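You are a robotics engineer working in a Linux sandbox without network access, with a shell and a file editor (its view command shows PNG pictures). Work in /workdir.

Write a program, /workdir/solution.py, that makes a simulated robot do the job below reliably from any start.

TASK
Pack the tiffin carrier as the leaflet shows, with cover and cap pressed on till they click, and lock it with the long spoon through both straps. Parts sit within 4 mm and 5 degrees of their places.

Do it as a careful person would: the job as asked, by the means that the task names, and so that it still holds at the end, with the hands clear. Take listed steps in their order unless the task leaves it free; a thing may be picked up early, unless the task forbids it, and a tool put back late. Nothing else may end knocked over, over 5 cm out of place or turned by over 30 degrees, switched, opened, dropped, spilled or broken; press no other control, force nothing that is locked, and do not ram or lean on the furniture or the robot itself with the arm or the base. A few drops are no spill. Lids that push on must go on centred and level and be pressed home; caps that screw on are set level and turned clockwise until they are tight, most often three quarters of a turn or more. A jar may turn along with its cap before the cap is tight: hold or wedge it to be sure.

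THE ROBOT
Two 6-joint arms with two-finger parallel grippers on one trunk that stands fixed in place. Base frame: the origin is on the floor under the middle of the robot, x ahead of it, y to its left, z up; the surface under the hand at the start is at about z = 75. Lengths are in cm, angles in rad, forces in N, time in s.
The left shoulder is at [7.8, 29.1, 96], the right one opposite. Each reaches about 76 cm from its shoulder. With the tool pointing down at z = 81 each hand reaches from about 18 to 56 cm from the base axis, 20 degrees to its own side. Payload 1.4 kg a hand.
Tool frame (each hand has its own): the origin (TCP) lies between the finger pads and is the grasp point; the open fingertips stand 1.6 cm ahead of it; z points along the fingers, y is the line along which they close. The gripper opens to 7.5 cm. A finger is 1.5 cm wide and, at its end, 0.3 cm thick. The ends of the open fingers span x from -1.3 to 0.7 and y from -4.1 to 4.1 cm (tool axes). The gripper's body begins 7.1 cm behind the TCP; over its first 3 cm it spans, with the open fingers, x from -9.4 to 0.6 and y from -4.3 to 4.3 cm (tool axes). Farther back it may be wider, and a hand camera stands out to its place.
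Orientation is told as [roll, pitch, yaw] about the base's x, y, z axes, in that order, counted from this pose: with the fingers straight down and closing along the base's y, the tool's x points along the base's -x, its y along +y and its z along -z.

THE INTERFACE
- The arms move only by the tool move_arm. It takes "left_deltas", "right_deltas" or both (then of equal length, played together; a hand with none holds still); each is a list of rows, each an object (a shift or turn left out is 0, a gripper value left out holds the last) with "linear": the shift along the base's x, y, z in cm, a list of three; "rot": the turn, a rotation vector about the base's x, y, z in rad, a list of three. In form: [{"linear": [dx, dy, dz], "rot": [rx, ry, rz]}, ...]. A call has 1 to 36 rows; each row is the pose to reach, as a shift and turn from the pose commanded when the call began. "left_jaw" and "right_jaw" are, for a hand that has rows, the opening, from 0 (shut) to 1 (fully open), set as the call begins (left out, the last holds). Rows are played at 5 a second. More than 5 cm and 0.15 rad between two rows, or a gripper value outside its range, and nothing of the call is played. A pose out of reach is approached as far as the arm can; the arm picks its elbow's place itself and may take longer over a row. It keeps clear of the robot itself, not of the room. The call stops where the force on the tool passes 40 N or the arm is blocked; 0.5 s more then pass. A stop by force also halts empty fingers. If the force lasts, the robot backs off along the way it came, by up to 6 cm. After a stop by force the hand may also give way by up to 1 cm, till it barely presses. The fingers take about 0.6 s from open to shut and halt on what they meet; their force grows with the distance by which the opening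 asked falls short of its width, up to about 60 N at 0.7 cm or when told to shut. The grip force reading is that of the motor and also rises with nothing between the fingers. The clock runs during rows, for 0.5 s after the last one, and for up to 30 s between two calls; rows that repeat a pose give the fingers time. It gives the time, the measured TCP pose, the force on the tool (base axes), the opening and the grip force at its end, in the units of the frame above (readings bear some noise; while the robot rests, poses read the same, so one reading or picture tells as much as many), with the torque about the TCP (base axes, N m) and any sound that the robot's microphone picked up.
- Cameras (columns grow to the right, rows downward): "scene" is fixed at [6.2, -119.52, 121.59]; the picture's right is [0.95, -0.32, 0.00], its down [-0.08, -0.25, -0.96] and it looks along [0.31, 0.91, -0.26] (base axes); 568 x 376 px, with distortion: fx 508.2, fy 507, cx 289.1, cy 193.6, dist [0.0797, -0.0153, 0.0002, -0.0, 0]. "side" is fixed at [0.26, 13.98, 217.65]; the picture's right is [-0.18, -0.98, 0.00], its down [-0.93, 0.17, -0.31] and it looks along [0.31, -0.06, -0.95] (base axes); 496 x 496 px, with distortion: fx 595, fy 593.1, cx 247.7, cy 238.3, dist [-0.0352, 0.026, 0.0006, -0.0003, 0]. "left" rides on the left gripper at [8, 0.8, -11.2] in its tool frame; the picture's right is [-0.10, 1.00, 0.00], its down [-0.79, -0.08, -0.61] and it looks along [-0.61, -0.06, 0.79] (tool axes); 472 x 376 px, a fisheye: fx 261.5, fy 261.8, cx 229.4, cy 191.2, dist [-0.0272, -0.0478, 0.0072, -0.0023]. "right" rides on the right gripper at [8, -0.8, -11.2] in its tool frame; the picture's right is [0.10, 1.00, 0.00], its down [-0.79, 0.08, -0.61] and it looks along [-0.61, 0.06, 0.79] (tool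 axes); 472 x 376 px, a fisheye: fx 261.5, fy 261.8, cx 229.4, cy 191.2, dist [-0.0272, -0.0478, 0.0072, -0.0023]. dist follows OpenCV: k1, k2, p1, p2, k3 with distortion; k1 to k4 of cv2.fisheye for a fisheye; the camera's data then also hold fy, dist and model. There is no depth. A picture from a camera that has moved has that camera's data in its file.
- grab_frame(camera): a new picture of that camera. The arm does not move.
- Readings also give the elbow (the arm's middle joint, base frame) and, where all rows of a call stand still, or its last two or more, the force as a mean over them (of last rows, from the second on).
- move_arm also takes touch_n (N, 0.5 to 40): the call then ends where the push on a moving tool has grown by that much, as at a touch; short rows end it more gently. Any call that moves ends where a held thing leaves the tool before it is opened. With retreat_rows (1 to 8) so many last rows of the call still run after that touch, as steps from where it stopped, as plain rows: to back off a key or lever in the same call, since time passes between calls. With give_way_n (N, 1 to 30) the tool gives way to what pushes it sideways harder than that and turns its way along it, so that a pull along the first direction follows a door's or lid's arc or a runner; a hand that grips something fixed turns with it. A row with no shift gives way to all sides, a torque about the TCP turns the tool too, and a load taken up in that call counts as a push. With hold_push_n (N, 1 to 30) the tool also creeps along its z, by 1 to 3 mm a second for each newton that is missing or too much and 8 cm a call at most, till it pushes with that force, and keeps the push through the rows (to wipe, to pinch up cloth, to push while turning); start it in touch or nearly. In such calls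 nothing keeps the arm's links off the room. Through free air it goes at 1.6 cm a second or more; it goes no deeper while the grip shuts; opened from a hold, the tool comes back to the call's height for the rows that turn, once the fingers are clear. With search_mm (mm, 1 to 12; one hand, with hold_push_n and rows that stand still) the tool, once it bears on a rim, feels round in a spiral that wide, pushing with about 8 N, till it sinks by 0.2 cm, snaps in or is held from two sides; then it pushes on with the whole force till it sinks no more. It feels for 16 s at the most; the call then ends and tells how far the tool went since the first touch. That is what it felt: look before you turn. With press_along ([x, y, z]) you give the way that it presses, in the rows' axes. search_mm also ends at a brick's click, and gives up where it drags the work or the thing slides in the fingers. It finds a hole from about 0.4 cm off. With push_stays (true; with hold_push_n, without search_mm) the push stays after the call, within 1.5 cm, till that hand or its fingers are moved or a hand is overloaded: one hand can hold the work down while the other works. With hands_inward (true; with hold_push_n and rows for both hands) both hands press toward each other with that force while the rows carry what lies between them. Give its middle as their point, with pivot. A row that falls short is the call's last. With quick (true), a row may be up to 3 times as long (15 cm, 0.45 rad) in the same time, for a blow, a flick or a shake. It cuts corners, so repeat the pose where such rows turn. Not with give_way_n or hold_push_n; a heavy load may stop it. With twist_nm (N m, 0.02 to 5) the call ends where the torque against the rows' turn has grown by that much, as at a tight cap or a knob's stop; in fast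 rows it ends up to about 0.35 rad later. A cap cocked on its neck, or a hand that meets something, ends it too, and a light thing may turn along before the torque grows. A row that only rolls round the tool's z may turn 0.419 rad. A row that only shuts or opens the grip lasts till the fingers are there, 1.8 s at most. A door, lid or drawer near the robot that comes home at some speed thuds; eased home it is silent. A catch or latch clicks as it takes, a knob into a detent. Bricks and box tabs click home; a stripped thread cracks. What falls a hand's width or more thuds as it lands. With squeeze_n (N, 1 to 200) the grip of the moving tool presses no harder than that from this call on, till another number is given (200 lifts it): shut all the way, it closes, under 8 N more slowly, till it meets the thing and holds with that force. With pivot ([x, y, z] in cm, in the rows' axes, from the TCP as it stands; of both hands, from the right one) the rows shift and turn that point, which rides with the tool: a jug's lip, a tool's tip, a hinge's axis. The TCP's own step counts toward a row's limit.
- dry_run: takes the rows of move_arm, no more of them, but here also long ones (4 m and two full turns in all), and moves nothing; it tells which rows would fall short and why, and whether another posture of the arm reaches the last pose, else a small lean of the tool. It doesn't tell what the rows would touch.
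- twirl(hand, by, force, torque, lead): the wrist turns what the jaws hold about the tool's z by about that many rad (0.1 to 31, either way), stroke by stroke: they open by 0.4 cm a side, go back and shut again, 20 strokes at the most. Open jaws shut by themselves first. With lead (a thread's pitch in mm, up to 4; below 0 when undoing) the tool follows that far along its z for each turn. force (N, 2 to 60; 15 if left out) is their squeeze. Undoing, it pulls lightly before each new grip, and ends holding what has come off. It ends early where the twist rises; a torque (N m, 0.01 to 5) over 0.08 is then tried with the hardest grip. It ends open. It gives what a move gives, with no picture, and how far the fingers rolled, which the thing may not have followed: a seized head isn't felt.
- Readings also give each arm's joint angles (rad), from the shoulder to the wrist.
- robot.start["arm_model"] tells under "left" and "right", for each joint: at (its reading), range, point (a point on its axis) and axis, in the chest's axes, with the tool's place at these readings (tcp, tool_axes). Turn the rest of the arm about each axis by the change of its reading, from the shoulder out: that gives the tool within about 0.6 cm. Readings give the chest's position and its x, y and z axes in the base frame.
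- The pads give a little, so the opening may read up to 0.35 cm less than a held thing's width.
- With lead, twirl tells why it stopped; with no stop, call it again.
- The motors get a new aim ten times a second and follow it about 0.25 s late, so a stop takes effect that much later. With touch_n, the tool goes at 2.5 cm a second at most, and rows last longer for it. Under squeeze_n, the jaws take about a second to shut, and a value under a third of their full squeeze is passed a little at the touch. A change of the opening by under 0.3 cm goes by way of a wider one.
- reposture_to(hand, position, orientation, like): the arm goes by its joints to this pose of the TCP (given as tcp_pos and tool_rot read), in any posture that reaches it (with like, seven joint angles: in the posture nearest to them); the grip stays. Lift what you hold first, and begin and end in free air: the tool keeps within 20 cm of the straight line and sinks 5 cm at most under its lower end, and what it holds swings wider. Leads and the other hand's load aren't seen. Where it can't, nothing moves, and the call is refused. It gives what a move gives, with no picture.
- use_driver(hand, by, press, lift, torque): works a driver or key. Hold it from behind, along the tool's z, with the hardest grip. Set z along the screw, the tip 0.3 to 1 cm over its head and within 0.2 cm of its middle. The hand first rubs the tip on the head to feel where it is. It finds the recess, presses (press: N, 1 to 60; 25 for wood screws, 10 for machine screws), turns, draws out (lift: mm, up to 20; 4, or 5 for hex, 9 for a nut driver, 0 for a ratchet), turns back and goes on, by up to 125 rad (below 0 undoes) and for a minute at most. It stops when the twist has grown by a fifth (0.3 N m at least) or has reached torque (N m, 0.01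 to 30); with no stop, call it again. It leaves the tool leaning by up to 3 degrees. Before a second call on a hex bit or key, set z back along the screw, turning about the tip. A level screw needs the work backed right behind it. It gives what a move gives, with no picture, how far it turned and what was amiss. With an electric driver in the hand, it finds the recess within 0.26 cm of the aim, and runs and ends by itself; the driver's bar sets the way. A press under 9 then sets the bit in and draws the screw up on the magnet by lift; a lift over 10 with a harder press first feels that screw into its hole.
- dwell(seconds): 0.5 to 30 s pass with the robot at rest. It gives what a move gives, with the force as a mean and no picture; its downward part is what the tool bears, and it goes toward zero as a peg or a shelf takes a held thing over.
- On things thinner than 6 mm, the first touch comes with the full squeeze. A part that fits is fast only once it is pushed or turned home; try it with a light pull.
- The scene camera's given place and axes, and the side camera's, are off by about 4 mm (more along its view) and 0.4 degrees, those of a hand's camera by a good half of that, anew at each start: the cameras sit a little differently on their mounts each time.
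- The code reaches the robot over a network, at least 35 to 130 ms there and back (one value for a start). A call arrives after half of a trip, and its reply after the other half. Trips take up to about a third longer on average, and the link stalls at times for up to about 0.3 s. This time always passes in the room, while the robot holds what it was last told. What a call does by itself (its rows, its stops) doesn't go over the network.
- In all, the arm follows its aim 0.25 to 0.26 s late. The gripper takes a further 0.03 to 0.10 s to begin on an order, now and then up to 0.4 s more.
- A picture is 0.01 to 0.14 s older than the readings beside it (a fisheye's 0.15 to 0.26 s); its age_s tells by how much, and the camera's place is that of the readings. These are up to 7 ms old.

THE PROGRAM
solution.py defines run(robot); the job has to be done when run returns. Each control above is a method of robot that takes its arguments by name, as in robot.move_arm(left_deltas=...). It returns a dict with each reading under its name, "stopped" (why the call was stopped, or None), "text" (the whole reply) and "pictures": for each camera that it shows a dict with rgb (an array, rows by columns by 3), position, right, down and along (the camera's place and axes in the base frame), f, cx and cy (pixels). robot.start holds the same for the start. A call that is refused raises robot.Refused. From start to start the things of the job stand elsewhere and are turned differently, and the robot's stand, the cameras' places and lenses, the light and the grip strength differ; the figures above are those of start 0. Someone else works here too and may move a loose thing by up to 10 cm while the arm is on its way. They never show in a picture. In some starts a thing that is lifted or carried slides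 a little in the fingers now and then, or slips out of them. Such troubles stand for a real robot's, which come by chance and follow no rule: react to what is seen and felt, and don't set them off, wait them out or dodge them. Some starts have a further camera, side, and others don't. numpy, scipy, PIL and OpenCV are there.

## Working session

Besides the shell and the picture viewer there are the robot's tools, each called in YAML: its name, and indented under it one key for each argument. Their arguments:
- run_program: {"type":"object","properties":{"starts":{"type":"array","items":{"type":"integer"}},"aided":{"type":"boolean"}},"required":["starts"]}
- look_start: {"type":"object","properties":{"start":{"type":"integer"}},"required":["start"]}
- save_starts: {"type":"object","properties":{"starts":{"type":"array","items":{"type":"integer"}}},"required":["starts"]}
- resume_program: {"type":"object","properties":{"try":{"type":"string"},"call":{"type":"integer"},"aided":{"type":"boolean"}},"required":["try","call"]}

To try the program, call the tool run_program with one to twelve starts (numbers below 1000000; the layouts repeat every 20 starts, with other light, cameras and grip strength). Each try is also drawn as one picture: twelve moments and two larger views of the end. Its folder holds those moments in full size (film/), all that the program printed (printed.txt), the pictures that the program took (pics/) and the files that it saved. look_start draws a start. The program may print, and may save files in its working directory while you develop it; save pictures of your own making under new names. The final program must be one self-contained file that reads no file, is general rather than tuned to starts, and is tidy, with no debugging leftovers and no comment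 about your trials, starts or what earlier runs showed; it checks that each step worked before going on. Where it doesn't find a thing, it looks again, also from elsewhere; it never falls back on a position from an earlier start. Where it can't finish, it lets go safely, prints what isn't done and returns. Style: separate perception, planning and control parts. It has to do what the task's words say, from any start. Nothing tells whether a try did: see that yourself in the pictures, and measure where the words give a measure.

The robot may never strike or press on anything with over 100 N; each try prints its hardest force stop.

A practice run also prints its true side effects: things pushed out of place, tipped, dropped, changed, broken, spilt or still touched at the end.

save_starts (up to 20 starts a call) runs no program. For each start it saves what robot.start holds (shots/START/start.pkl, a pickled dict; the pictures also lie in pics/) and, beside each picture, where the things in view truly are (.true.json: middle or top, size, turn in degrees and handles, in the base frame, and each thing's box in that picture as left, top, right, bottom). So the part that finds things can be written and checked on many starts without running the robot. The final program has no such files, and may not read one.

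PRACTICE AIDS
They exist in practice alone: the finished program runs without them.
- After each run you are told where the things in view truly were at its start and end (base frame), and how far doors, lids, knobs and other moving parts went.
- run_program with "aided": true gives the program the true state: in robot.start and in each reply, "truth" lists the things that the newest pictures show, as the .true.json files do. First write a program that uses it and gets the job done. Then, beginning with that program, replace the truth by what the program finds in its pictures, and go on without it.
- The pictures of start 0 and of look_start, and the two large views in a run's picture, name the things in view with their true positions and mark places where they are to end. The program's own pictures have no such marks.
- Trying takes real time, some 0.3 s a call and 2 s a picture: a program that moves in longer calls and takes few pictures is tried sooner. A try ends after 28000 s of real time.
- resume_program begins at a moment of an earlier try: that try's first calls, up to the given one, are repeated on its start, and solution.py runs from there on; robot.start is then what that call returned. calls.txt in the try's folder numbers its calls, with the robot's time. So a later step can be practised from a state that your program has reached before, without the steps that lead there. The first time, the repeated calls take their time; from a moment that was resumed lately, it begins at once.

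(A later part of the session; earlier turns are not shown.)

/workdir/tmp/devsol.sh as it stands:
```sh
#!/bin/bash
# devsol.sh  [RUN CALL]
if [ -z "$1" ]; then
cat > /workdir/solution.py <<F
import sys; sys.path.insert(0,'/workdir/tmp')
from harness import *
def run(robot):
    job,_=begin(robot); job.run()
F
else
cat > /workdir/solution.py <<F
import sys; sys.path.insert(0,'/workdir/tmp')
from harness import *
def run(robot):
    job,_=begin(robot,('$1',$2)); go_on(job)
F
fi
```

```bash
cd /workdir; cat tmp/pv.py; cat tmp/dev.py; ls runs/029_start40/pics | grep png | tail -32 | tr '\n' ' '
```

```text
"""pv.py RUN:call[:cx,cy,r] ... raw pictures of any grab call"""
from dev import *
ims=[]; size=int(os.environ.get('S',520))
for a in sys.argv[1:]:
    run,n,*c=a.split(':'); f=pic_path(run,int(n))
    im=cv2.imread(f)[::-1,::-1,::-1]
    if c: x,y,r=map(int,c[0].split(',')); im=im[max(y-r,0):y+r,max(x-r,0):x+r]
    s=size/max(im.shape[:2]); ims.append(label(cv2.resize(im,None,fx=s,fy=s,interpolation=cv2.INTER_CUBIC),a))
grid(ims,min(len(ims),int(os.environ.get('C',3))))
import sys,glob,pickle,json,time,os
_src=''.join(open(f).read() for f in sorted(glob.glob('/workdir/src/*.py')))
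open('/workdir/tmp/_all.py','w').write(_src)
exec(compile(_src,'/workdir/tmp/_all.py','exec'))
np.set_printoptions(precision=2,suppress=True,linewidth=170)
NAMES={'carrier frame':'frame','dal tin':'dal','rice tin':'rice','bread tin':'bread','carrier lid':'lid','dal cover':'cover','pot cap':'cap','pickle pot':'pot','locking spoon':'spoon','first tiffin board':'board1','second tiffin board':'board2'}
def true_poses(things):
    out={}
    for t in things:
        n=NAMES.get(t['name'])
        if n is None: continue
        c=np.array(t['centre'],float)
        if n.startswith('board'): c[2]=75
        elif n=='spoon': c[2]=76.95
        else: c[2]-=t['size'][2]/2
        out[n]=(upright(c,np.radians(t['yaw'])),t.get('tilt',0))
    return out
def truth_of(start):
    th=[]
    for f in glob.glob(f'/workdir/shots/{start%20}/pics/*.true.json'): th+=json.load(open(f))['things']
    d=true_poses(th)
    if start%20==9: d['board1']=(upright([50.8,11,75],-np.pi/2),0)
    return d
def draw(pic,fits,k=3,crop=False,flip=True,size=None):
    im=cv2.resize(np.clip(pic.raw*1.15,0,255).astype(np.uint8),None,fx=k,fy=k,interpolation=cv2.INTER_CUBIC); A=[]
    for f in fits:
        if f is None: continue
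        px=pic.project(apply(f.relative,f.scan.edges.points)); A.append(px)
        for p,h in zip(px,f.hits):
            cv2.circle(im,tuple(int(v) for v in np.rint(((p+.5)*k-.5)*8)),8 if k<5 else 10,(0,255,0) if h>0.5 else (255,0,0),-1,cv2.LINE_AA,3)
    if crop and A:
        A=np.vstack(A); c=(A.min(0)+A.max(0))/2; h=(A.max(0)-A.min(0)).max()/2+8
        lo=np.maximum(((c-h)*k).astype(int),0); hi=((c+h)*k).astype(int); im=im[lo[1]:hi[1],lo[0]:hi[0]]
    if size: s=size/max(im.shape[:2]); im=cv2.resize(im,None,fx=s,fy=s,interpolation=cv2.INTER_AREA)
    return im[::-1,::-1].copy() if flip and pic.fisheye else im
def grid(ims,n,path='/workdir/tmp/a.jpg'):
    ims=list(ims)
    h=max(i.shape[0] for i in ims); w=max(i.shape[1] for i in ims)
    ims=[np.pad(i,((0,h-i.shape[0]),(0,w-i.shape[1]),(0,0))) for i in ims]
    while len(ims)%n: ims.append(np.zeros_like(ims[0]))
    cv2.imwrite(path,np.vstack([np.hstack(ims[i:i+n]) for i in range(0,len(ims),n)])[:,:,::-1],[cv2.IMWRITE_JPEG_QUALITY,92])
def label(im,t):
    im=np.ascontiguousarray(im); cv2.putText(im,t,(4,16),0,0.5,(0,0,0),3); cv2.putText(im,t,(4,16),0,0.5,(255,255,0),1); return im
def read_tool(r,h): return pose(r[h+'_tcp_pos'],Rotation.from_euler('xyz',r[h+'_tool_rot']).as_matrix()@TOOL_DOWN)
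def survey_data(st,run='01[01]'):
    S,log=pickle.load(open(glob.glob(f'/workdir/runs/{run}_start{st}/log.pkl')[0],'rb'))
    K={h:Kinematics(S,h) for h in HANDS}
    mounts={h:inverse(read_tool(S,h))@Picture(h,S['pictures'][h]).given for h in HANDS}
    views=[]
    for h,p,q,side,op,oq in log:
        pic=Picture(h,p); o='left' if h=='right' else 'right'
        qq=K[h].solve(pic.given@inverse(mounts[h]))
        v=View(pic,{h:Posture(qq,side,op),o:Posture(oq,np.zeros(6),7.5)}); v.q=q; views.append(v)
    return World(K,mounts,views[0].postures),views
def load_pic(path):
    d=json.load(open(path[:-4]+'.json')); d['rgb']=cv2.imread(path)[:,:,::-1]; return Picture(path[:-4].split('_')[-1],d)
def run_views(run,count=10):
    """fresh world and survey views of a harness run"""
    import harness
    job,_=pickle.load(open(sorted(glob.glob(f'/workdir/runs/{run}/ck/*.pkl'))[0],'rb')); K,mounts=job.world.kinematics,job.world.mounts
    po={h:Posture(K[h].solve(survey_pose(h,*SURVEY[0])),np.zeros(6),7.5) for h in HANDS}; views=[]
    for f in [f for f in sorted(glob.glob(f'/workdir/runs/{run}/pics/*.png')) if '/000_' not in f][:count]:
        pic=load_pic(f); h=pic.camera; q=K[h].solve(pic.given@inverse(mounts[h]))
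        po=dict(po); po[h]=Posture(q,np.sign(q-po[h].joints),7.5); views.append(View(pic,po))
    return World(K,mounts,views[0].postures),views
def pic_path(run,call):
    grabs=[int(l.split()[0]) for l in open(f'/workdir/runs/{run}/calls.txt') if 'grab_frame' in l]
    fs=[f for f in sorted(glob.glob(f'/workdir/runs/{run}/pics/*.png')) if '/000_' not in f]
    return fs[len(fs)-len(grabs)+grabs.index(call)]
def later_views(run,ck,calls):
    """the job at a checkpoint and views of later grab calls"""
    import harness
    job,_=pickle.load(open(f'/workdir/runs/{run}/ck/%03d.pkl'%ck,'rb')); W=job.world; K,mounts=W.kinematics,W.mounts; views=[]
    for n in W.held(): W.lower(n,3.0)
    lines={int(l.split()[0]):l for l in open(f'/workdir/runs/{run}/calls.log') if l.split() and l.split()[0].isdigit() and l.split()[1]=='move'}
    last={h:W.postures[h].joints for h in HANDS}
    for c in calls:
        pic=load_pic(pic_path(run,c)); h=pic.camera; q=K[h].solve(pic.given@inverse(mounts[h]))
        po={k:Posture(K[k].solve(survey_pose(k,*SURVEY[0])),np.zeros(6),7.5) for k in HANDS}
        op=float(re.findall(r'\] ([\d.]+) ',lines[max(k for k in lines if k<c)])[-1])
        po[h]=Posture(q,np.sign(q-last[h]),op); last[h]=q; views.append(View(pic,po))
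    return job,views
420_left.png 423_left.png 428_left.png 430_left.png 435_right.png 437_right.png 445_right.png 449_right.png 451_right.png 455_right.png 457_right.png 459_right.png 461_right.png 463_right.png 465_right.png 469_right.png 471_right.png 479_right.png 488_left.png 489_right.png 491_left.png 492_right.png 494_left.png 495_right.png 499_left.png 500_right.png 502_left.png 503_right.png 505_left.png 506_right.png 512_right.png 518_left.png 
```

```bash
cd /workdir/tmp; export OMP_NUM_THREADS=1; R=029_start40; S=430 C=3 python3 pv.py $R:432 $R:440 $R:441 $R:451 $R:452 $R:457 $R:458 $R:464 $R:470
```

```text
(no output)
```

View /workdir/tmp/a.jpg

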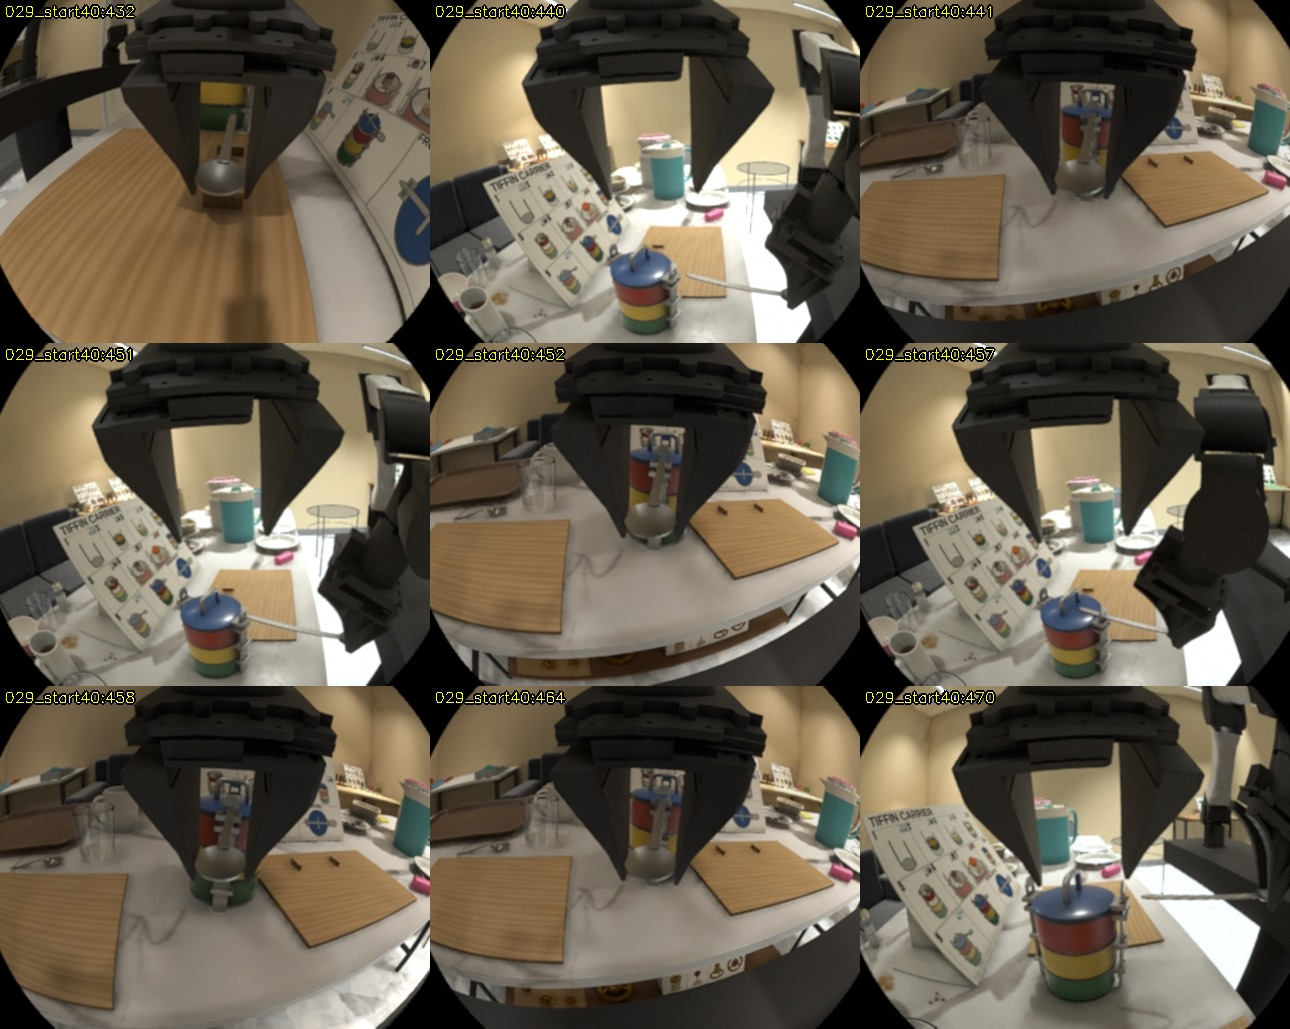

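```bash
cd /workdir; tmp/devsol.sh; cat src/i_plan.py src/h_grips.py
```

```text
# ======================================================================================
# Planning 2: choosing hands, grips, free spots and routes.
# ======================================================================================

def gaps(solids, places, points):
    """For each place of a set of convex solids, about how far the nearest of some points is."""
    centre = places[:, :3, 3].mean(0)
    points = points[np.linalg.norm(points - centre, axis=1) < 24 + np.linalg.norm(places[:, :3, 3] - centre, axis=1).max()]
    if not len(points):
        return np.full(len(places), np.inf)
    local = ((points - places[:, None, :3, 3]) @ places[:, :3, :3]).astype(np.float32).transpose(2, 0, 1)
    nearest = [functools.reduce(np.maximum, (a * local[0] + b * local[1] + c * local[2] + d for a, b, c, d in solid.planes.astype(np.float32)))
               for solid in solids]
    return np.min(nearest, (0, 2))


def vertices(solids, places):
    points = np.vstack([solid.points[solid.hull.vertices] for solid in solids])
    return points @ places[:, :3, :3].transpose(0, 2, 1) + places[:, None, :3, 3]


def tightness(gap, least, comfortable):
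    """No cost where there is comfortable room, 3 at the least room, endless below that."""
    return np.where(gap > least, 3 * np.square(np.clip((comfortable - gap) / (comfortable - least), 0, 1)), np.inf)


def spines(name, poses):
    return spine_of(name) @ poses[:, :3, :3].transpose(0, 2, 1) + poses[:, None, :3, 3]


def free_room(name, poses, points):
    """How far the nearest of some points would be from a thing in each pose."""
    return KDTree(points[:, :2]).query(spines(name, poses)[..., :2])[0].min(1) - RADII[name]


class Transfer:
    """A thing, the hand and grip to take it with, and the pose to bring it to, if that is known yet; final if that is its seat."""

    def __init__(self, name, hand, grip, goal, cost, final=False, spare=GRIP_SPARE):
        self.name, self.hand, self.grip, self.goal, self.cost, self.final, self.spare = name, hand, grip, goal, cost, final, spare


class Planner:
    HOVER = 6.0
    WRIST = Block(corners((-13.2, -1.5), (-3.7, 3.7), (-24, -14)))

    def __init__(self, world):
        self.world = world
        self.fixtures, self.barred, self.failed = np.zeros((0, 3)), [], []

    def distrust(self, name, grips):
        """A cost, by hand and grip, for being like a grip that has failed."""
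        costs = np.zeros((len(HANDS), len(grips)))
        for transfer in self.failed:
            alike = np.linalg.norm((grips - transfer.grip)[:, :3, :3], axis=(1, 2)) < 0.4
            costs[HANDS.index(transfer.hand)] += 0.6 * alike * (transfer.name == name)
        return costs

    def joints(self, hand, tools):
        """The true joint angles for tool poses in the room."""
        return self.world.kinematics[hand].solve(inverse(self.world.stand(hand)) @ tools)

    def room(self, hand, tools):
        """How much spare the arm has, in rad at its joints; its own body and the poses that it could not pass count alike."""
        arm = self.world.kinematics[hand]
        room = np.minimum(arm.room(self.joints(hand, tools) - self.world.joint_error(hand)), 0.07 * arm.body_gap(tools))
        for barred in (tool for holder, tool in self.barred if holder == hand):
            room = np.minimum(room, 0.07 * (np.linalg.norm((tools - barred) * (6, 6, 6, 1), axis=(-2, -1)) - 1.5))
        return room

    def strain(self, hand, tools):
        return tightness(self.room(hand, tools), 0.06, 0.35)

    def obstacles(self, but=()):
        world = self.world
        clouds = [apply(world.pose(name), cloud_of(name)) for name in world.local
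                  if name not in BOARDS and name not in but and world.parent[name] not in HANDS]
        return np.vstack(clouds + [self.fixtures])

    def floor_gap(self, points):
        return (points[..., 2] - TABLE - BOARD * (self.world.over_boards(points) > -0.25)).min(-1)

    def footroom(self, hand, tool):
        """How far a hand could sink from a pose till it, or what it holds, meets the table or a board."""
        world = self.world
        points = [vertices([bulk_of(name)], (tool @ world.local[name])[None]) for name in world.children(hand)]
        return float(self.floor_gap(np.hstack(points + [vertices(hand_solids(world.postures[hand].opening), tool[None])]))[0])

    def trespass(self, points):
        """Beyond the boards stand other things, which are not mapped."""
        beyond = self.world.beyond_boards(points) - 1 - 0.4 * np.maximum(points[..., 2] - TABLE - 10, 0)
        return 0.15 * np.square(np.maximum(beyond, 0)).max(-1)

    def crowding(self, tools, opening, points):
        solids = hand_solids(opening)
        body = vertices(solids[4:], tools)
        return (tightness(gaps(solids, tools, points), 0.2, 1.8) + tightness(self.floor_gap(body), 0.8, 3) + self.trespass(body)
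                + tightness(self.floor_gap(vertices(solids[:4], tools)), 0.08, 0.15))

    def grips(self, name):
        """The grips to choose from, with their costs by hand; a held thing has only the one."""
        holder = self.world.parent[name]
        if holder in HANDS:
            return inverse(self.world.local[name])[None], np.array([[0 if hand == holder else np.inf] for hand in HANDS])
        grips, costs = grips_of(name)
        return grips, costs + self.distrust(name, grips)

    def lift(self, name):
        """How far straight up the fingers have to go from a thing to be clear."""
        return self.HOVER if self.world.parent[name] is None or name == 'spoon' else max(self.HOVER, run_up(name)[2])

    def headroom(self, hand):
        """How far an empty hand should rise to be above the things around it."""
        tool, points = self.world.pose(hand), self.obstacles()
        near = points[np.linalg.norm(points[:, :2] - tool[:2, 3], axis=1) < 7]
        rises = np.arange(0, near[:, 2].max(initial=TABLE + 3) + 3.5 - tool[2, 3], 0.5)
        return max((rise for rise in rises if self.room(hand, shifted(tool, Z * rise)) > 0.02), default=0.0)

    def stands_level(self, name):
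        return self.world.parent[name] is None and tilt_of(self.world.pose(name)) < 0.03

    def effort(self, name, places, way, spare, points=None):
        """The cost, by hand, place and grip, of holding a thing anywhere on a straight way from these places."""
        tools = places[:, None] @ self.grips(name)[0]
        ways = np.reshape(way, (-1, 1, 3)) + 0 * tools[..., :3, 3]
        _, first, back = np.unique(np.round(tools.reshape(-1, 16), 2) + 0.0, axis=0, return_index=True, return_inverse=True)
        shape, tools, ways = tools.shape[:2], tools.reshape(-1, 4, 4)[first], ways.reshape(-1, 3)[first]

        def at(share, chosen=slice(None)):
            moved = tools[chosen].copy()
            moved[:, :3, 3] += share * ways[chosen]
            return moved
        costs = np.array([np.maximum(self.strain(hand, at(0)), self.strain(hand, at(1))) for hand in HANDS])
        useful = np.isfinite(costs).any(0)
        if points is not None and useful.any():
            shares = np.linspace(0, 1, int(np.linalg.norm(ways[0]) / 2.5) + 2)
            costs[:, useful] += np.max([self.crowding(at(share, useful), WIDTHS[name] + spare, points) for share in shares], 0)
        return costs[:, back.ravel()].reshape((2,) + shape)

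    def picking(self, name, points):
        """The cost, by hand and grip, of taking a thing up from where it is."""
        costs = self.grips(name)[1]
        if self.world.parent[name] in HANDS:
            return costs
        return costs + self.effort(name, self.world.pose(name)[None], Z * self.lift(name), GRIP_SPARE, points)[:, 0]

    def seating(self, name, points):
        seats = self.world.pose(SEATS[name][0]) @ seat_poses(name)
        return seats, self.effort(name, seats, seats[:, :3, :3] @ run_up(name), RELEASE_SPARE, points)

    def _best(self, name, costs, goals, final=False):
        hand, goal, grip = np.unravel_index(np.argmin(costs), costs.shape)
        cost = float(costs[hand, goal, grip])
        return Transfer(name, HANDS[hand], self.grips(name)[0][grip], goals[goal], cost, final) if np.isfinite(cost) else None

    def to_seat(self, name):
        """The best way to take a part straight to its seat, or None."""
        points = self.obstacles(but=[name])
        seats, costs = self.seating(name, points)
        return self._best(name, costs + self.picking(name, points)[:, None], seats, final=True)

    def to_any(self, name, goals, extra):
        """The best way to put a thing down at one of some goals, each with a cost of its own, or None."""
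        if not len(goals):
            return None
        points = self.obstacles(but=[name])
        costs = self.picking(name, points)[:, None] + extra[:, None]
        rough = (costs + self.effort(name, goals, Z * self.HOVER, RELEASE_SPARE)).min((0, 2))
        chosen = np.argsort(rough)[:16]
        return self._best(name, costs[:, chosen] + self.effort(name, goals[chosen], Z * self.HOVER, RELEASE_SPARE, points), goals[chosen])

    def to_spot(self, name, onward=None, shunned=None):
        """The best way to put a thing down on a free spot from which it is easy to go on; onward is that cost by hand and grip."""
        goals = self.spots(name, 3.0, np.arange(0, 2 * np.pi, np.pi / 2 if name in ROUND else np.pi / 6))
        others = self.obstacles(but=[name])
        if shunned is not None:
            others = np.vstack([others, ring(PLATE_RADIUS + 2, 0, 16) + shunned, shunned])
        crowded = tightness(free_room(name, goals, others), 1.5, 5.0)
        goals, crowded = goals[np.isfinite(crowded)], crowded[np.isfinite(crowded)]
        tools = goals[:, None] @ grips_of(name)[0]
        again = np.array([self.strain(hand, tools) for hand in HANDS]) + grips_of(name)[1] + (0 if onward is None else onward[:, None])
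        way = np.linalg.norm(goals[:, :3, 3] - self.world.pose(name)[:3, 3], axis=1)
        return self.to_any(name, goals, again.min((0, 2)) + crowded + 0.02 * way)

    def lies_oddly(self, name):
        """Whether a cap or pot has tumbled, or lies in the carrier beside its seat."""
        world, parent = self.world, self.world.parent[name]
        return name in ROLLING and parent not in HANDS and (tilt_of(world.pose(name)) > 0.2 or (parent and seat_error(name, world.local[name])[0] > 0.8))

    def to_hand(self, name):
        """The best way to take up a part that lies oddly, with a grip that lets it be turned upright; or None."""
        place, points, options = self.world.pose(name), self.obstacles(but=[name]), []
        grips, costs = odd_grips(name, place)
        ups = np.array([tool_axes(0, lean, roll)[2] for lean in np.arange(-0.6, 0.8, 0.15) for roll in (-0.75, 0, 0.75)])
        tools, widths = place @ grips, np.array([width_of(name, grip) for grip in grips])
        costs = costs + self.distrust(name, grips) + unsteadiness(name, np.arccos(np.clip((grips[:, 2, :3] @ ups.T).max(1), -1, 1))) / 2
        costs += [np.maximum(self.strain(hand, tools), self.strain(hand, pose(Z * self.lift(name)) @ tools)) for hand in HANDS]
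        for width, spare in itertools.product(set(widths), (GRIP_SPARE, 1.4, 0.9)):
            chosen = np.flatnonzero((widths == width) & np.isfinite(costs).any(0))
            for opening in (width, width + spare / 2):
                chosen = chosen[gaps(hand_solids(opening), tools[chosen], points) > 0.05] if len(chosen) else chosen
            if len(chosen):
                around = np.vstack([points, apply(place, cloud_of(name))])
                total = costs[:, chosen] + np.max([self.crowding(pose(Z * rise) @ tools[chosen], width + spare, around) for rise in (0, 0.7, 2, 4)], 0)
                hand, best = np.unravel_index(np.argmin(total), total.shape)
                options.append(Transfer(name, HANDS[hand], grips[chosen[best]], None, float(total[hand, best]) - spare / 2, spare=spare))
        return min((option for option in options if np.isfinite(option.cost)), key=lambda option: option.cost, default=None)

    def to_topple(self, name):
        """The best way to put a held cap or pot down aslant, so that it falls upright or else at least onto its side; or None."""
        local, others = self.world.local[name], self.obstacles(but=[name])
        slants = np.array([pose(0 * Z, tool_axes(0, lean, roll) @ local[:3, :3])
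                           for lean in np.arange(-0.9, 1.0, 0.1) for roll in np.arange(-0.9, 1.0, 0.15)])
        slants[:, :2, 3], slants[:, 2, 3] = -slants[:, :2, 2] * HEIGHTS[name] / 2, -(slants[:, 2, :3] @ cloud_of(name).T).min(1)
        spots = self.spots(name, 4.0, np.arange(12) * np.pi / 6)
        crowded = tightness(free_room(name, spots, others), 2.5, 7.0)
        costs = unsteadiness(name, np.arccos(np.clip(slants[:, 2, 2], -1, 1)))
        best = np.argsort(costs + self.crowding(spots[np.argmin(crowded)] @ slants @ inverse(local), WIDTHS[name] + RELEASE_SPARE, others[:0]))[:8]
        way = np.linalg.norm(spots[:, :3, 3] - self.world.pose(name)[:3, 3], axis=1)
        again = np.min([self.strain(hand, np.array([grip_at(place, 0, 0.2, TABLE) for place in spots[:, :3, 3]])) for hand in HANDS], 0)
        return self.to_any(name, (spots[:, None] @ slants[best]).reshape(-1, 4, 4), ((crowded + again + 0.02 * way)[:, None] + costs[best]).ravel())

    def toward_seat(self, name):
        """The next transfer for a part: to its seat, or else to a spot from which that is easier."""
        for other in set(self.world.held()) - {name}:
            return self.to_spot(other)
        if self.lies_oddly(name):
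            return self.to_hand(name)
        direct = self.to_seat(name)
        if direct and (self.world.parent[name] is not None or direct.cost < (12 if name == 'spoon' else 4)):
            return direct
        relay = self.to_spot(name, self.seating(name, self.obstacles(but=[name]))[1].min(1))
        if relay and (direct is None or relay.cost + 2 < direct.cost):
            return relay
        return direct or (self.to_topple(name) if name in ROLLING and name in self.world.held() else self.clear_around(name))

    def clear_around(self, name):
        """Takes the nearest loose part away from a thing that can't be gripped."""
        place = self.world.pose(name)[:3, 3]
        near = sorted((np.linalg.norm(self.world.pose(other)[:3, 3] - place), other) for other in self.loose() if other not in (name, 'spoon'))
        return next(filter(None, (self.to_spot(other, shunned=place) for distance, other in near if distance < 16)), None)

    def loose(self):
        return [name for name in ORDER if self.world.parent[name] is None]

    def spots(self, name, step, yaws):
        """Poses in which a thing would stand level, on the table or on a board; the spoon's are a little above that."""
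        world, radius = self.world, RADII[name] + 0.8
        boards = np.vstack([apply(world.pose(board), SHAPES[board].solids[0].points) for board in BOARDS])
        low, high = boards.min(0) + (2.5, 4, 0), boards.max(0) - (0, 4, 0)
< truncated lines 253-281 >
...       for other in set(self.world.held()) - {'frame'}:
            return self.to_spot(other)
        world, stations = self.world, self.spots('frame', 2.0, np.arange(8) * np.pi / 8)
        rooms = {name: free_room('frame', stations, apply(world.pose(name), cloud_of(name))) for name in self.loose()}
        crowded = sum(np.minimum(tightness(room, 2.0, 4.5), np.inf if name == 'spoon' else 3.0) for name, room in rooms.items())
        stations, crowded = stations[crowded < 7], crowded[crowded < 7]
        *costs, staying = self.station_costs(np.concatenate([stations, world.pose('frame')[None]]))
        way = np.linalg.norm(stations[:, :3, 3] - world.pose('frame')[:3, 3], axis=1)
        costs = costs + crowded + 1.5 * (stations[:, 2, 3] > TABLE) + 0.05 * way
        move = self.to_any('frame', np.concatenate([stations, stations @ upright((0, 0, 0), np.pi)]), np.tile(costs, 2))
        if self.stands_level('frame') and (move is None or staying < move.cost + 2):
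            return None
        for name in self.loose():
            if move and world.parent['frame'] is None and free_room('frame', move.goal[None], apply(world.pose(name), cloud_of(name)))[0] < 2.0:
                return self.to_spot(name, shunned=move.goal[:3, 3])
        return move

    def arm_points(self, hand):
        """Points on a hand, on what it holds and on its forearm."""
        world = self.world
        tool, joints, _ = world.kinematics[hand].chain(world.true_joints(hand))
        links = [spaced(a, b, 3) + side for a, b in zip(joints[2:4], joints[3:5]) for side in 4 * np.vstack([np.eye(3), -np.eye(3)])]
        held = [apply(world.pose(name), cloud_of(name)) for name in world.children(hand)]
        own = np.vstack([spaced(a, b, 4, 0) for solid in hand_solids(world.postures[hand].opening) for a, b, _, _ in solid.edges()])
        return np.vstack([apply(world.pose(hand), own), *links, *held])

    def clearance(self, hand, tools, opening, points, other_arm):
        """The least room, at each pose, around a hand and what it holds; the other arm needs a wider berth than the things."""
        solids = hand_solids(opening)
        unrolled = np.array([tool @ upright((-4.4, 0, 0), -roll) @ pose(4.4 * X) for tool, roll in zip(tools, self.joints(hand, tools)[:, 5])])
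        room = [gaps(shape, places, near) - berth for shape, places in ((solids, tools), ([self.WRIST], unrolled))
                for near, berth in ((points, 0), (other_arm, 3))] + [self.floor_gap(vertices(solids, tools))]
        for name in self.world.children(hand):
            places = tools @ self.world.local[name]
            room += [gaps([bulk_of(name)], places, points), self.floor_gap(vertices([bulk_of(name)], places))]
        return np.min(room, 0)

    def route(self, hand, target, opening):
        """Tool poses from here to a target: up, round the arm's foot and down, as low as the things allow."""
        start, foot = self.world.pose(hand), self.world.kinematics[hand].base
        around = self.obstacles(), self.arm_points(other_hand(hand))
        (a0, r0, z0, yaw0, tilt0), (a1, r1, z1, yaw1, tilt1) = polar(start, foot), polar(target, foot)
        retilt, best, least = turn_of(tilt0.T @ tilt1), None, np.inf
        ends = np.minimum(self.clearance(hand, np.array([start, target]), opening, *around), 1.0)
        rise = 0.25 if self.world.children(hand) else 0.05
        options = {(max(h, z0), min(r, r0), max(h, z1), min(r, r1)) for h in (0, 85, 88, 91, 94, 97, 100) for r in (99, 44, 36, 28)}
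        for cost, (h0, near0, h1, near1) in sorted((rise * (o[0] + o[2]) - 0.05 * (o[1] + o[3]), o) for o in options):
            if cost >= least:
                break
            keys = np.array([[a0, r0, z0, 0], [a0, near0, h0, 0], [a1, near1, h1, 1], [a1, r1, z1, 1]])
            steps = rounded(keys, (40, 1, 1, 1 + 12 * abs(yaw1 - yaw0) + 20 * np.linalg.norm(retilt)))
            tools = np.array([pose((foot[0] + r * np.cos(a), foot[1] + r * np.sin(a), z),
                                   turn(Z * (a + yaw0 + s * (yaw1 - yaw0))) @ tilt0 @ turn(s * retilt)) for a, r, z, s in steps])
            room = self.room(hand, tools)
            if room.min() < min(0.03, room[0] - 0.01, room[-1] - 0.01):
                continue
            along = np.linspace(0, 1, len(tools))
            gap = self.clearance(hand, tools, opening, *around)
            wanted = np.minimum(ends[0] + 0.25 * along * len(tools), ends[1] + 0.25 * along[::-1] * len(tools))
            aside = np.linalg.norm(tools[:, None, :2, 3] - tools[[0, -1], :2, 3], axis=-1)
            if (gap < np.minimum(np.minimum(wanted, (ends + 0.4 * aside).min(1)), 1.0) - 0.3).any():
                continue
            cost += 0.6 * np.square(np.maximum(np.minimum(wanted, 3.0) - gap, 0)).sum()
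            cost += self.trespass(vertices(hand_solids(opening)[4:], tools)).mean() + 40 * np.maximum(0.2 - room, 0).mean()
            if cost < least:
                best, least = tools, cost
        return best

    def viewpoints(self, hand, point, distance, count=1, across=0 * X, shunned=np.zeros((0, 3))):
        """Tool poses, from different sides, from which the camera sees a point clear of the fingers, if possible across a direction."""
        world, foot = self.world, self.world.kinematics[hand].base
        outward = np.arctan2(*(point - foot)[1::-1])
        tools, costs = [], []
        for yaw, lean, farther in itertools.product(np.linspace(-1.5, 1.5, 11), (0.1, 0.3, 0.5, 0.7), (0, 5, 10, 16)):
            R = tool_axes(outward + yaw, lean)
            tools.append(pose(point - R @ (world.mounts[hand][:3, 3] + (distance + farther) * unit(np.array([-0.27, 0, 1]))), R))
            level = np.linalg.norm(across) * 3 * (0.7 - lean)
            costs.append(0.2 * abs(yaw) + 0.2 * farther + lean + level + 4 * (turn(Z * (outward + yaw))[:, 0] @ across) ** 2)
        tools, chosen = np.array(tools), []
        around = self.obstacles(), np.vstack([self.arm_points(other_hand(hand)), shunned])
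        costs = costs + self.strain(hand, tools) + tightness(self.clearance(hand, tools, world.postures[hand].opening, *around), 1.5, 4)
        costs += 0.2 * np.maximum(24 - np.linalg.norm(tools[:, :2, 3] - foot[:2], axis=1), 0)
        while len(chosen) < count and np.isfinite(costs.min()):
            chosen.append(tools[np.argmin(costs)])
            costs[np.abs(tools[:, :3, 1] @ chosen[-1][:3, 1]) > 0.8] = np.inf
        return chosen


def other_hand(hand):
    return HANDS[hand == HANDS[0]]


def polar(tool, foot):
    """Bearing, distance and height from the arm's foot, the heading beyond that bearing, and the tilt that is left."""
    x, y = tool[:2, 3] - foot[:2]
    bearing, heading = np.arctan2(y, x), np.arctan2(-tool[0, 1], tool[1, 1])
    return bearing, np.hypot(x, y), tool[2, 3], wrap(heading - bearing), turn(-Z * heading) @ tool[:3, :3]


def rounded(keys, scales):
    """Steps of about a centimetre through key points, with the corners rounded."""
    lengths = np.append(0, np.cumsum(np.linalg.norm(np.diff(keys, axis=0) * scales, axis=1) + 1e-6))
    at = np.linspace(0, lengths[-1], int(lengths[-1]) + 3)
    steps = np.stack([np.interp(at, lengths, column) for column in keys.T], -1)
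    for _ in range(3):
        steps[1:-1] = (steps[:-2] + steps[1:-1] + steps[2:]) / 3
    return steps


# ======================================================================================
# Planning 1: where the parts belong, how they can be gripped, and what room they take.
# ======================================================================================

WIDTHS = {'frame': 0.3, 'cover': 2 * KNOB_RADIUS, 'cap': 2 * CAP_RADIUS, 'pot': 2 * POT_RADIUS, 'lid': 0.78,
          'spoon': 2 * BOWL_RADII[1], **{tin: 0.3 for tin in TINS}}
MASSES = {'frame': 0.35, 'dal': 0.21, 'cover': 0.02, 'rice': 0.19, 'bread': 0.1, 'pot': 0.03, 'cap': 0.01, 'lid': 0.08, 'spoon': 0.03}
GRIP_SPARE, RELEASE_SPARE = 2.0, 1.0
SPOON_RESTS = corners((-6, 4.3), np.linspace(-1.6, 1.6, 5), (-0.2, -0.8))


def grip_at(point, heading, lean, tip, roll=0.0):
    """The tool's pose with its pads on a point and its fingertips at a height."""
    R = tool_axes(heading, lean, roll)
    height = tip + 1.6 * np.cos(lean) + 0.7 * abs(np.sin(lean)) + 2 * abs(np.sin(roll))
    return pose(point + R[:, 2] * (height - point[2]) / R[2, 2], R)


@functools.lru_cache(None)
def grips_of(name):
    """Tool poses in the thing's axes, and a cost for how much less sure each grip is."""
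    leans, sides, grips = (0.0, 0.15, 0.3, 0.45, 0.6, 0.75), (np.pi / 2, -np.pi / 2), []
    if name in TINS:
        for side, off, way, lean in itertools.product(sides, (-0.35, -0.17, 0, 0.17, 0.35), sides, leans):
            wall = turn(Z * (side + off)) @ (4.62, 0, 3.3)
            grips.append((grip_at(wall, side + off + way, lean, 2.5), abs(off) + 3 * (lean - 0.3) ** 2))
    elif name in ROUND:
        height, tips = {'cover': (1.0, (0.58,)), 'cap': (0.6, (0.22, 0.4)), 'pot': (1.9, (1.2, 1.6))}[name]
        for heading, lean, tip in itertools.product(np.arange(24) * np.pi / 12, (-0.15,) + leans, tips):
            grips.append((grip_at(Z * height, heading, lean, tip), 4 * (lean - 0.2) ** 2 + 3 * (tip - tips[0])))
    elif name == 'lid':
        grips = [(grip_at(Z * LID_BAR, way, lean, 2.2), 3 * (lean - 0.2) ** 2) for way in sides for lean in leans]
    elif name == 'frame':
        for x, way, lean in itertools.product((1, -1), sides, leans + (0.9,)):
            grips.append((grip_at(np.array([x * np.mean(STRAP_FACES), 0, 12.8]), way, lean, 11.6), 3 * (lean - 0.3) ** 2))
    else:
        for way, off, lean, (roll, tip) in itertools.product((np.pi, 0), (0, 0.3, -0.3, 0.55, -0.55), leans[1:],
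                                                             ((0, -1.15), (0.15, -1.15), (-0.15, -1.15), (0, -0.6), (0, -0.33))):
            cost = 3 * abs(off) + 12 * abs(roll) + (3 * (lean - 0.45) ** 2 if tip < -1 else 2 + 6 * (tip + 0.6) + 3 * lean)
            grips.append((grip_at(BOWL, way + off, lean, tip, roll), cost))
    return np.array([grip for grip, _ in grips]), np.array([cost for _, cost in grips])


def odd_grips(name, place):
    """The same for a cap or pot in any attitude: across its width, or across the top of a cap that stands on edge."""
    axis, middle, grips = place[:3, 2], apply(place, Z * HEIGHTS[name] / 2), []
    top = middle + RADII[name] * unit(Z - axis * axis[2])
    for heading, lean in itertools.product(np.arctan2(axis[1], axis[0]) + np.arange(24) * np.pi / 12, np.arange(-0.6, 0.8, 0.15)):
        ahead, across = turn(Z * heading).T[:2]
        askew = abs(across @ axis)
        if askew < 0.3:
            for depth, off in itertools.product((0.1, 0.35, 0.7), (0, 0.3, -0.3, 0.6, -0.6)):
                grips.append((grip_at(middle + off * ahead, heading, lean, middle[2] - depth - RADII[name] * askew),
                              20 * askew ** 2 + 6 * off ** 2 + 6 * (0.7 - depth) * (1.1 - abs(axis[2]))))
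        elif askew > 0.85 and name == 'cap' and abs(lean) < 0.4:
            for depth, off in itertools.product((0.25, 0.5, 0.8, 1.2), (0, 0.3, -0.3)):
                grips.append((grip_at(top + off * across, heading, lean, top[2] - depth), 10 * (1 - askew) + 3 * (1.2 - depth) + 3 * lean ** 2))
    return inverse(place) @ np.array([grip for grip, _ in grips]), np.array([cost for _, cost in grips])


def width_of(name, grip):
    """How wide a thing is between the fingers."""
    return CAP_HEIGHT if name == 'cap' and abs(grip[2, 1]) > 0.7 else WIDTHS[name]


def unsteadiness(name, tilts):
    """A cost for letting go of a cap or pot that is tilted; it is 6 where it would no longer fall upright."""
    return 6 * np.square(tilts / np.arctan2(RADII[name], HEIGHTS[name] / 2))


@functools.lru_cache(None)
def cloud_of(name):
    """Points on those parts of a thing that a hand could run into."""
    if name == 'frame':
        heights = np.linspace(0.6, STRAP_TOP, 19)
        return np.vstack([corners((5.65, -5.65), (-0.8, 0.8), heights), ring(PLATE_RADIUS, PLATE, 16)])
    if name == 'spoon':
        return np.vstack([spaced((SPOON_TIP, 0, 0.1), (5, 0, 0.1), 0.8), ring(1, 0, 10) * BOWL_RADII + BOWL])
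    if name == 'lid':
        return np.vstack([ring(LID_RADIUS, 0.5, 24), corners((6.2, -6.2), (-1.2, 1.2), (0.7,)),
                          corners((0,), np.linspace(-2.3, 2.3, 6), (2.4, LID_BAR + 0.3))])
    if name in TINS:
        rolls = corners((-2, -1, 0, 1, 2), (-3.1, -2.4, 2.4, 3.1), (1.7,) if name == 'bread' else ())
        return np.vstack([ring(TIN_RADIUS, TIN_HEIGHT, 32), ring(TIN_RADIUS, 1.5, 16), corners((6.2, -6.2), (-1.2, 1.2), TIN_EARS[1:]), rolls])
    if name == 'cover':
        return np.vstack([ring(COVER_RADIUS, COVER_HEIGHT, 24), ring(KNOB_RADIUS, KNOB_TOP, 6)])
    return np.vstack([ring(RADII[name], HEIGHTS[name], 16), ring(RADII[name], 0, 16)])


@functools.lru_cache(None)
def bulk_of(name):
    """A convex solid around a thing."""
    points = cloud_of(name)
    outline = points[ConvexHull(points[:, :2]).vertices][::2 if name != 'spoon' else 1]
    ends = points[np.abs(points[:, 0]) > 5.5]
    zs = (-0.5, 0.3) if name == 'spoon' else (0, points[:, 2].max())
    return Block(np.vstack([np.vstack([outline, ends]) * (1, 1, 0) + Z * z for z in zs]))


def spine_of(name):
    """Points within a thing's radius of which all of it lies, seen from above."""
    return spaced((-8, 0, 0), (7.5, 0, 0), 1.5) if name == 'spoon' else np.zeros((1, 3))


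def seat_poses(name):
    """The equally good poses of a part in the axes of what it sits on."""
    yaws = np.arange(24) * np.pi / 12 if name in ROUND else (0, np.pi)
    return np.array([upright((0, 0, 0), yaw) @ pose(SEATS[name][1]) for yaw in yaws])


def seat_error(name, local):
    """How far a part, posed in the axes of what it sits on, is shifted and turned from its seat."""
    miss = min((twist_between(seat, local) for seat in seat_poses(name)), key=lambda twist: np.linalg.norm(twist[3:]))
    return float(np.linalg.norm(miss[:3])), tilt_of(local) if name in ROUND else float(np.linalg.norm(miss[3:]))


def gates_of(name):
    """The narrow places on a part's way in: how far before the seat each comes, and the points of the part that meet it."""
    if name == 'spoon':
        return [(x - SPOON_TIP - SEATS[name][1][0], SPOON_TIP * X[None]) for x in (STRAP_FACES[1], -STRAP_FACES[0])]
    if name in EARED:
        ear = (LID_EARS if name == 'lid' else TIN_EARS)[0]
        return [(STRAP_TOP - ear - seat_height(name), corners((5.6, -5.6), (0,), (ear,)))]
    return [({'cover': TIN_HEIGHT, 'pot': RING_TOP, 'cap': POT_HEIGHT}[name] - SEATS[name][1][2], ring(RADII[name], 0, 8))]


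def run_up(name):
    """The straight way by which a part comes to its seat, from the seat back to its start, in the part's axes."""
    return X * (gates_of(name)[0][0] + 2.0) if name == 'spoon' else Z * (STRAP_TOP + 1.2 - seat_height(name))
```

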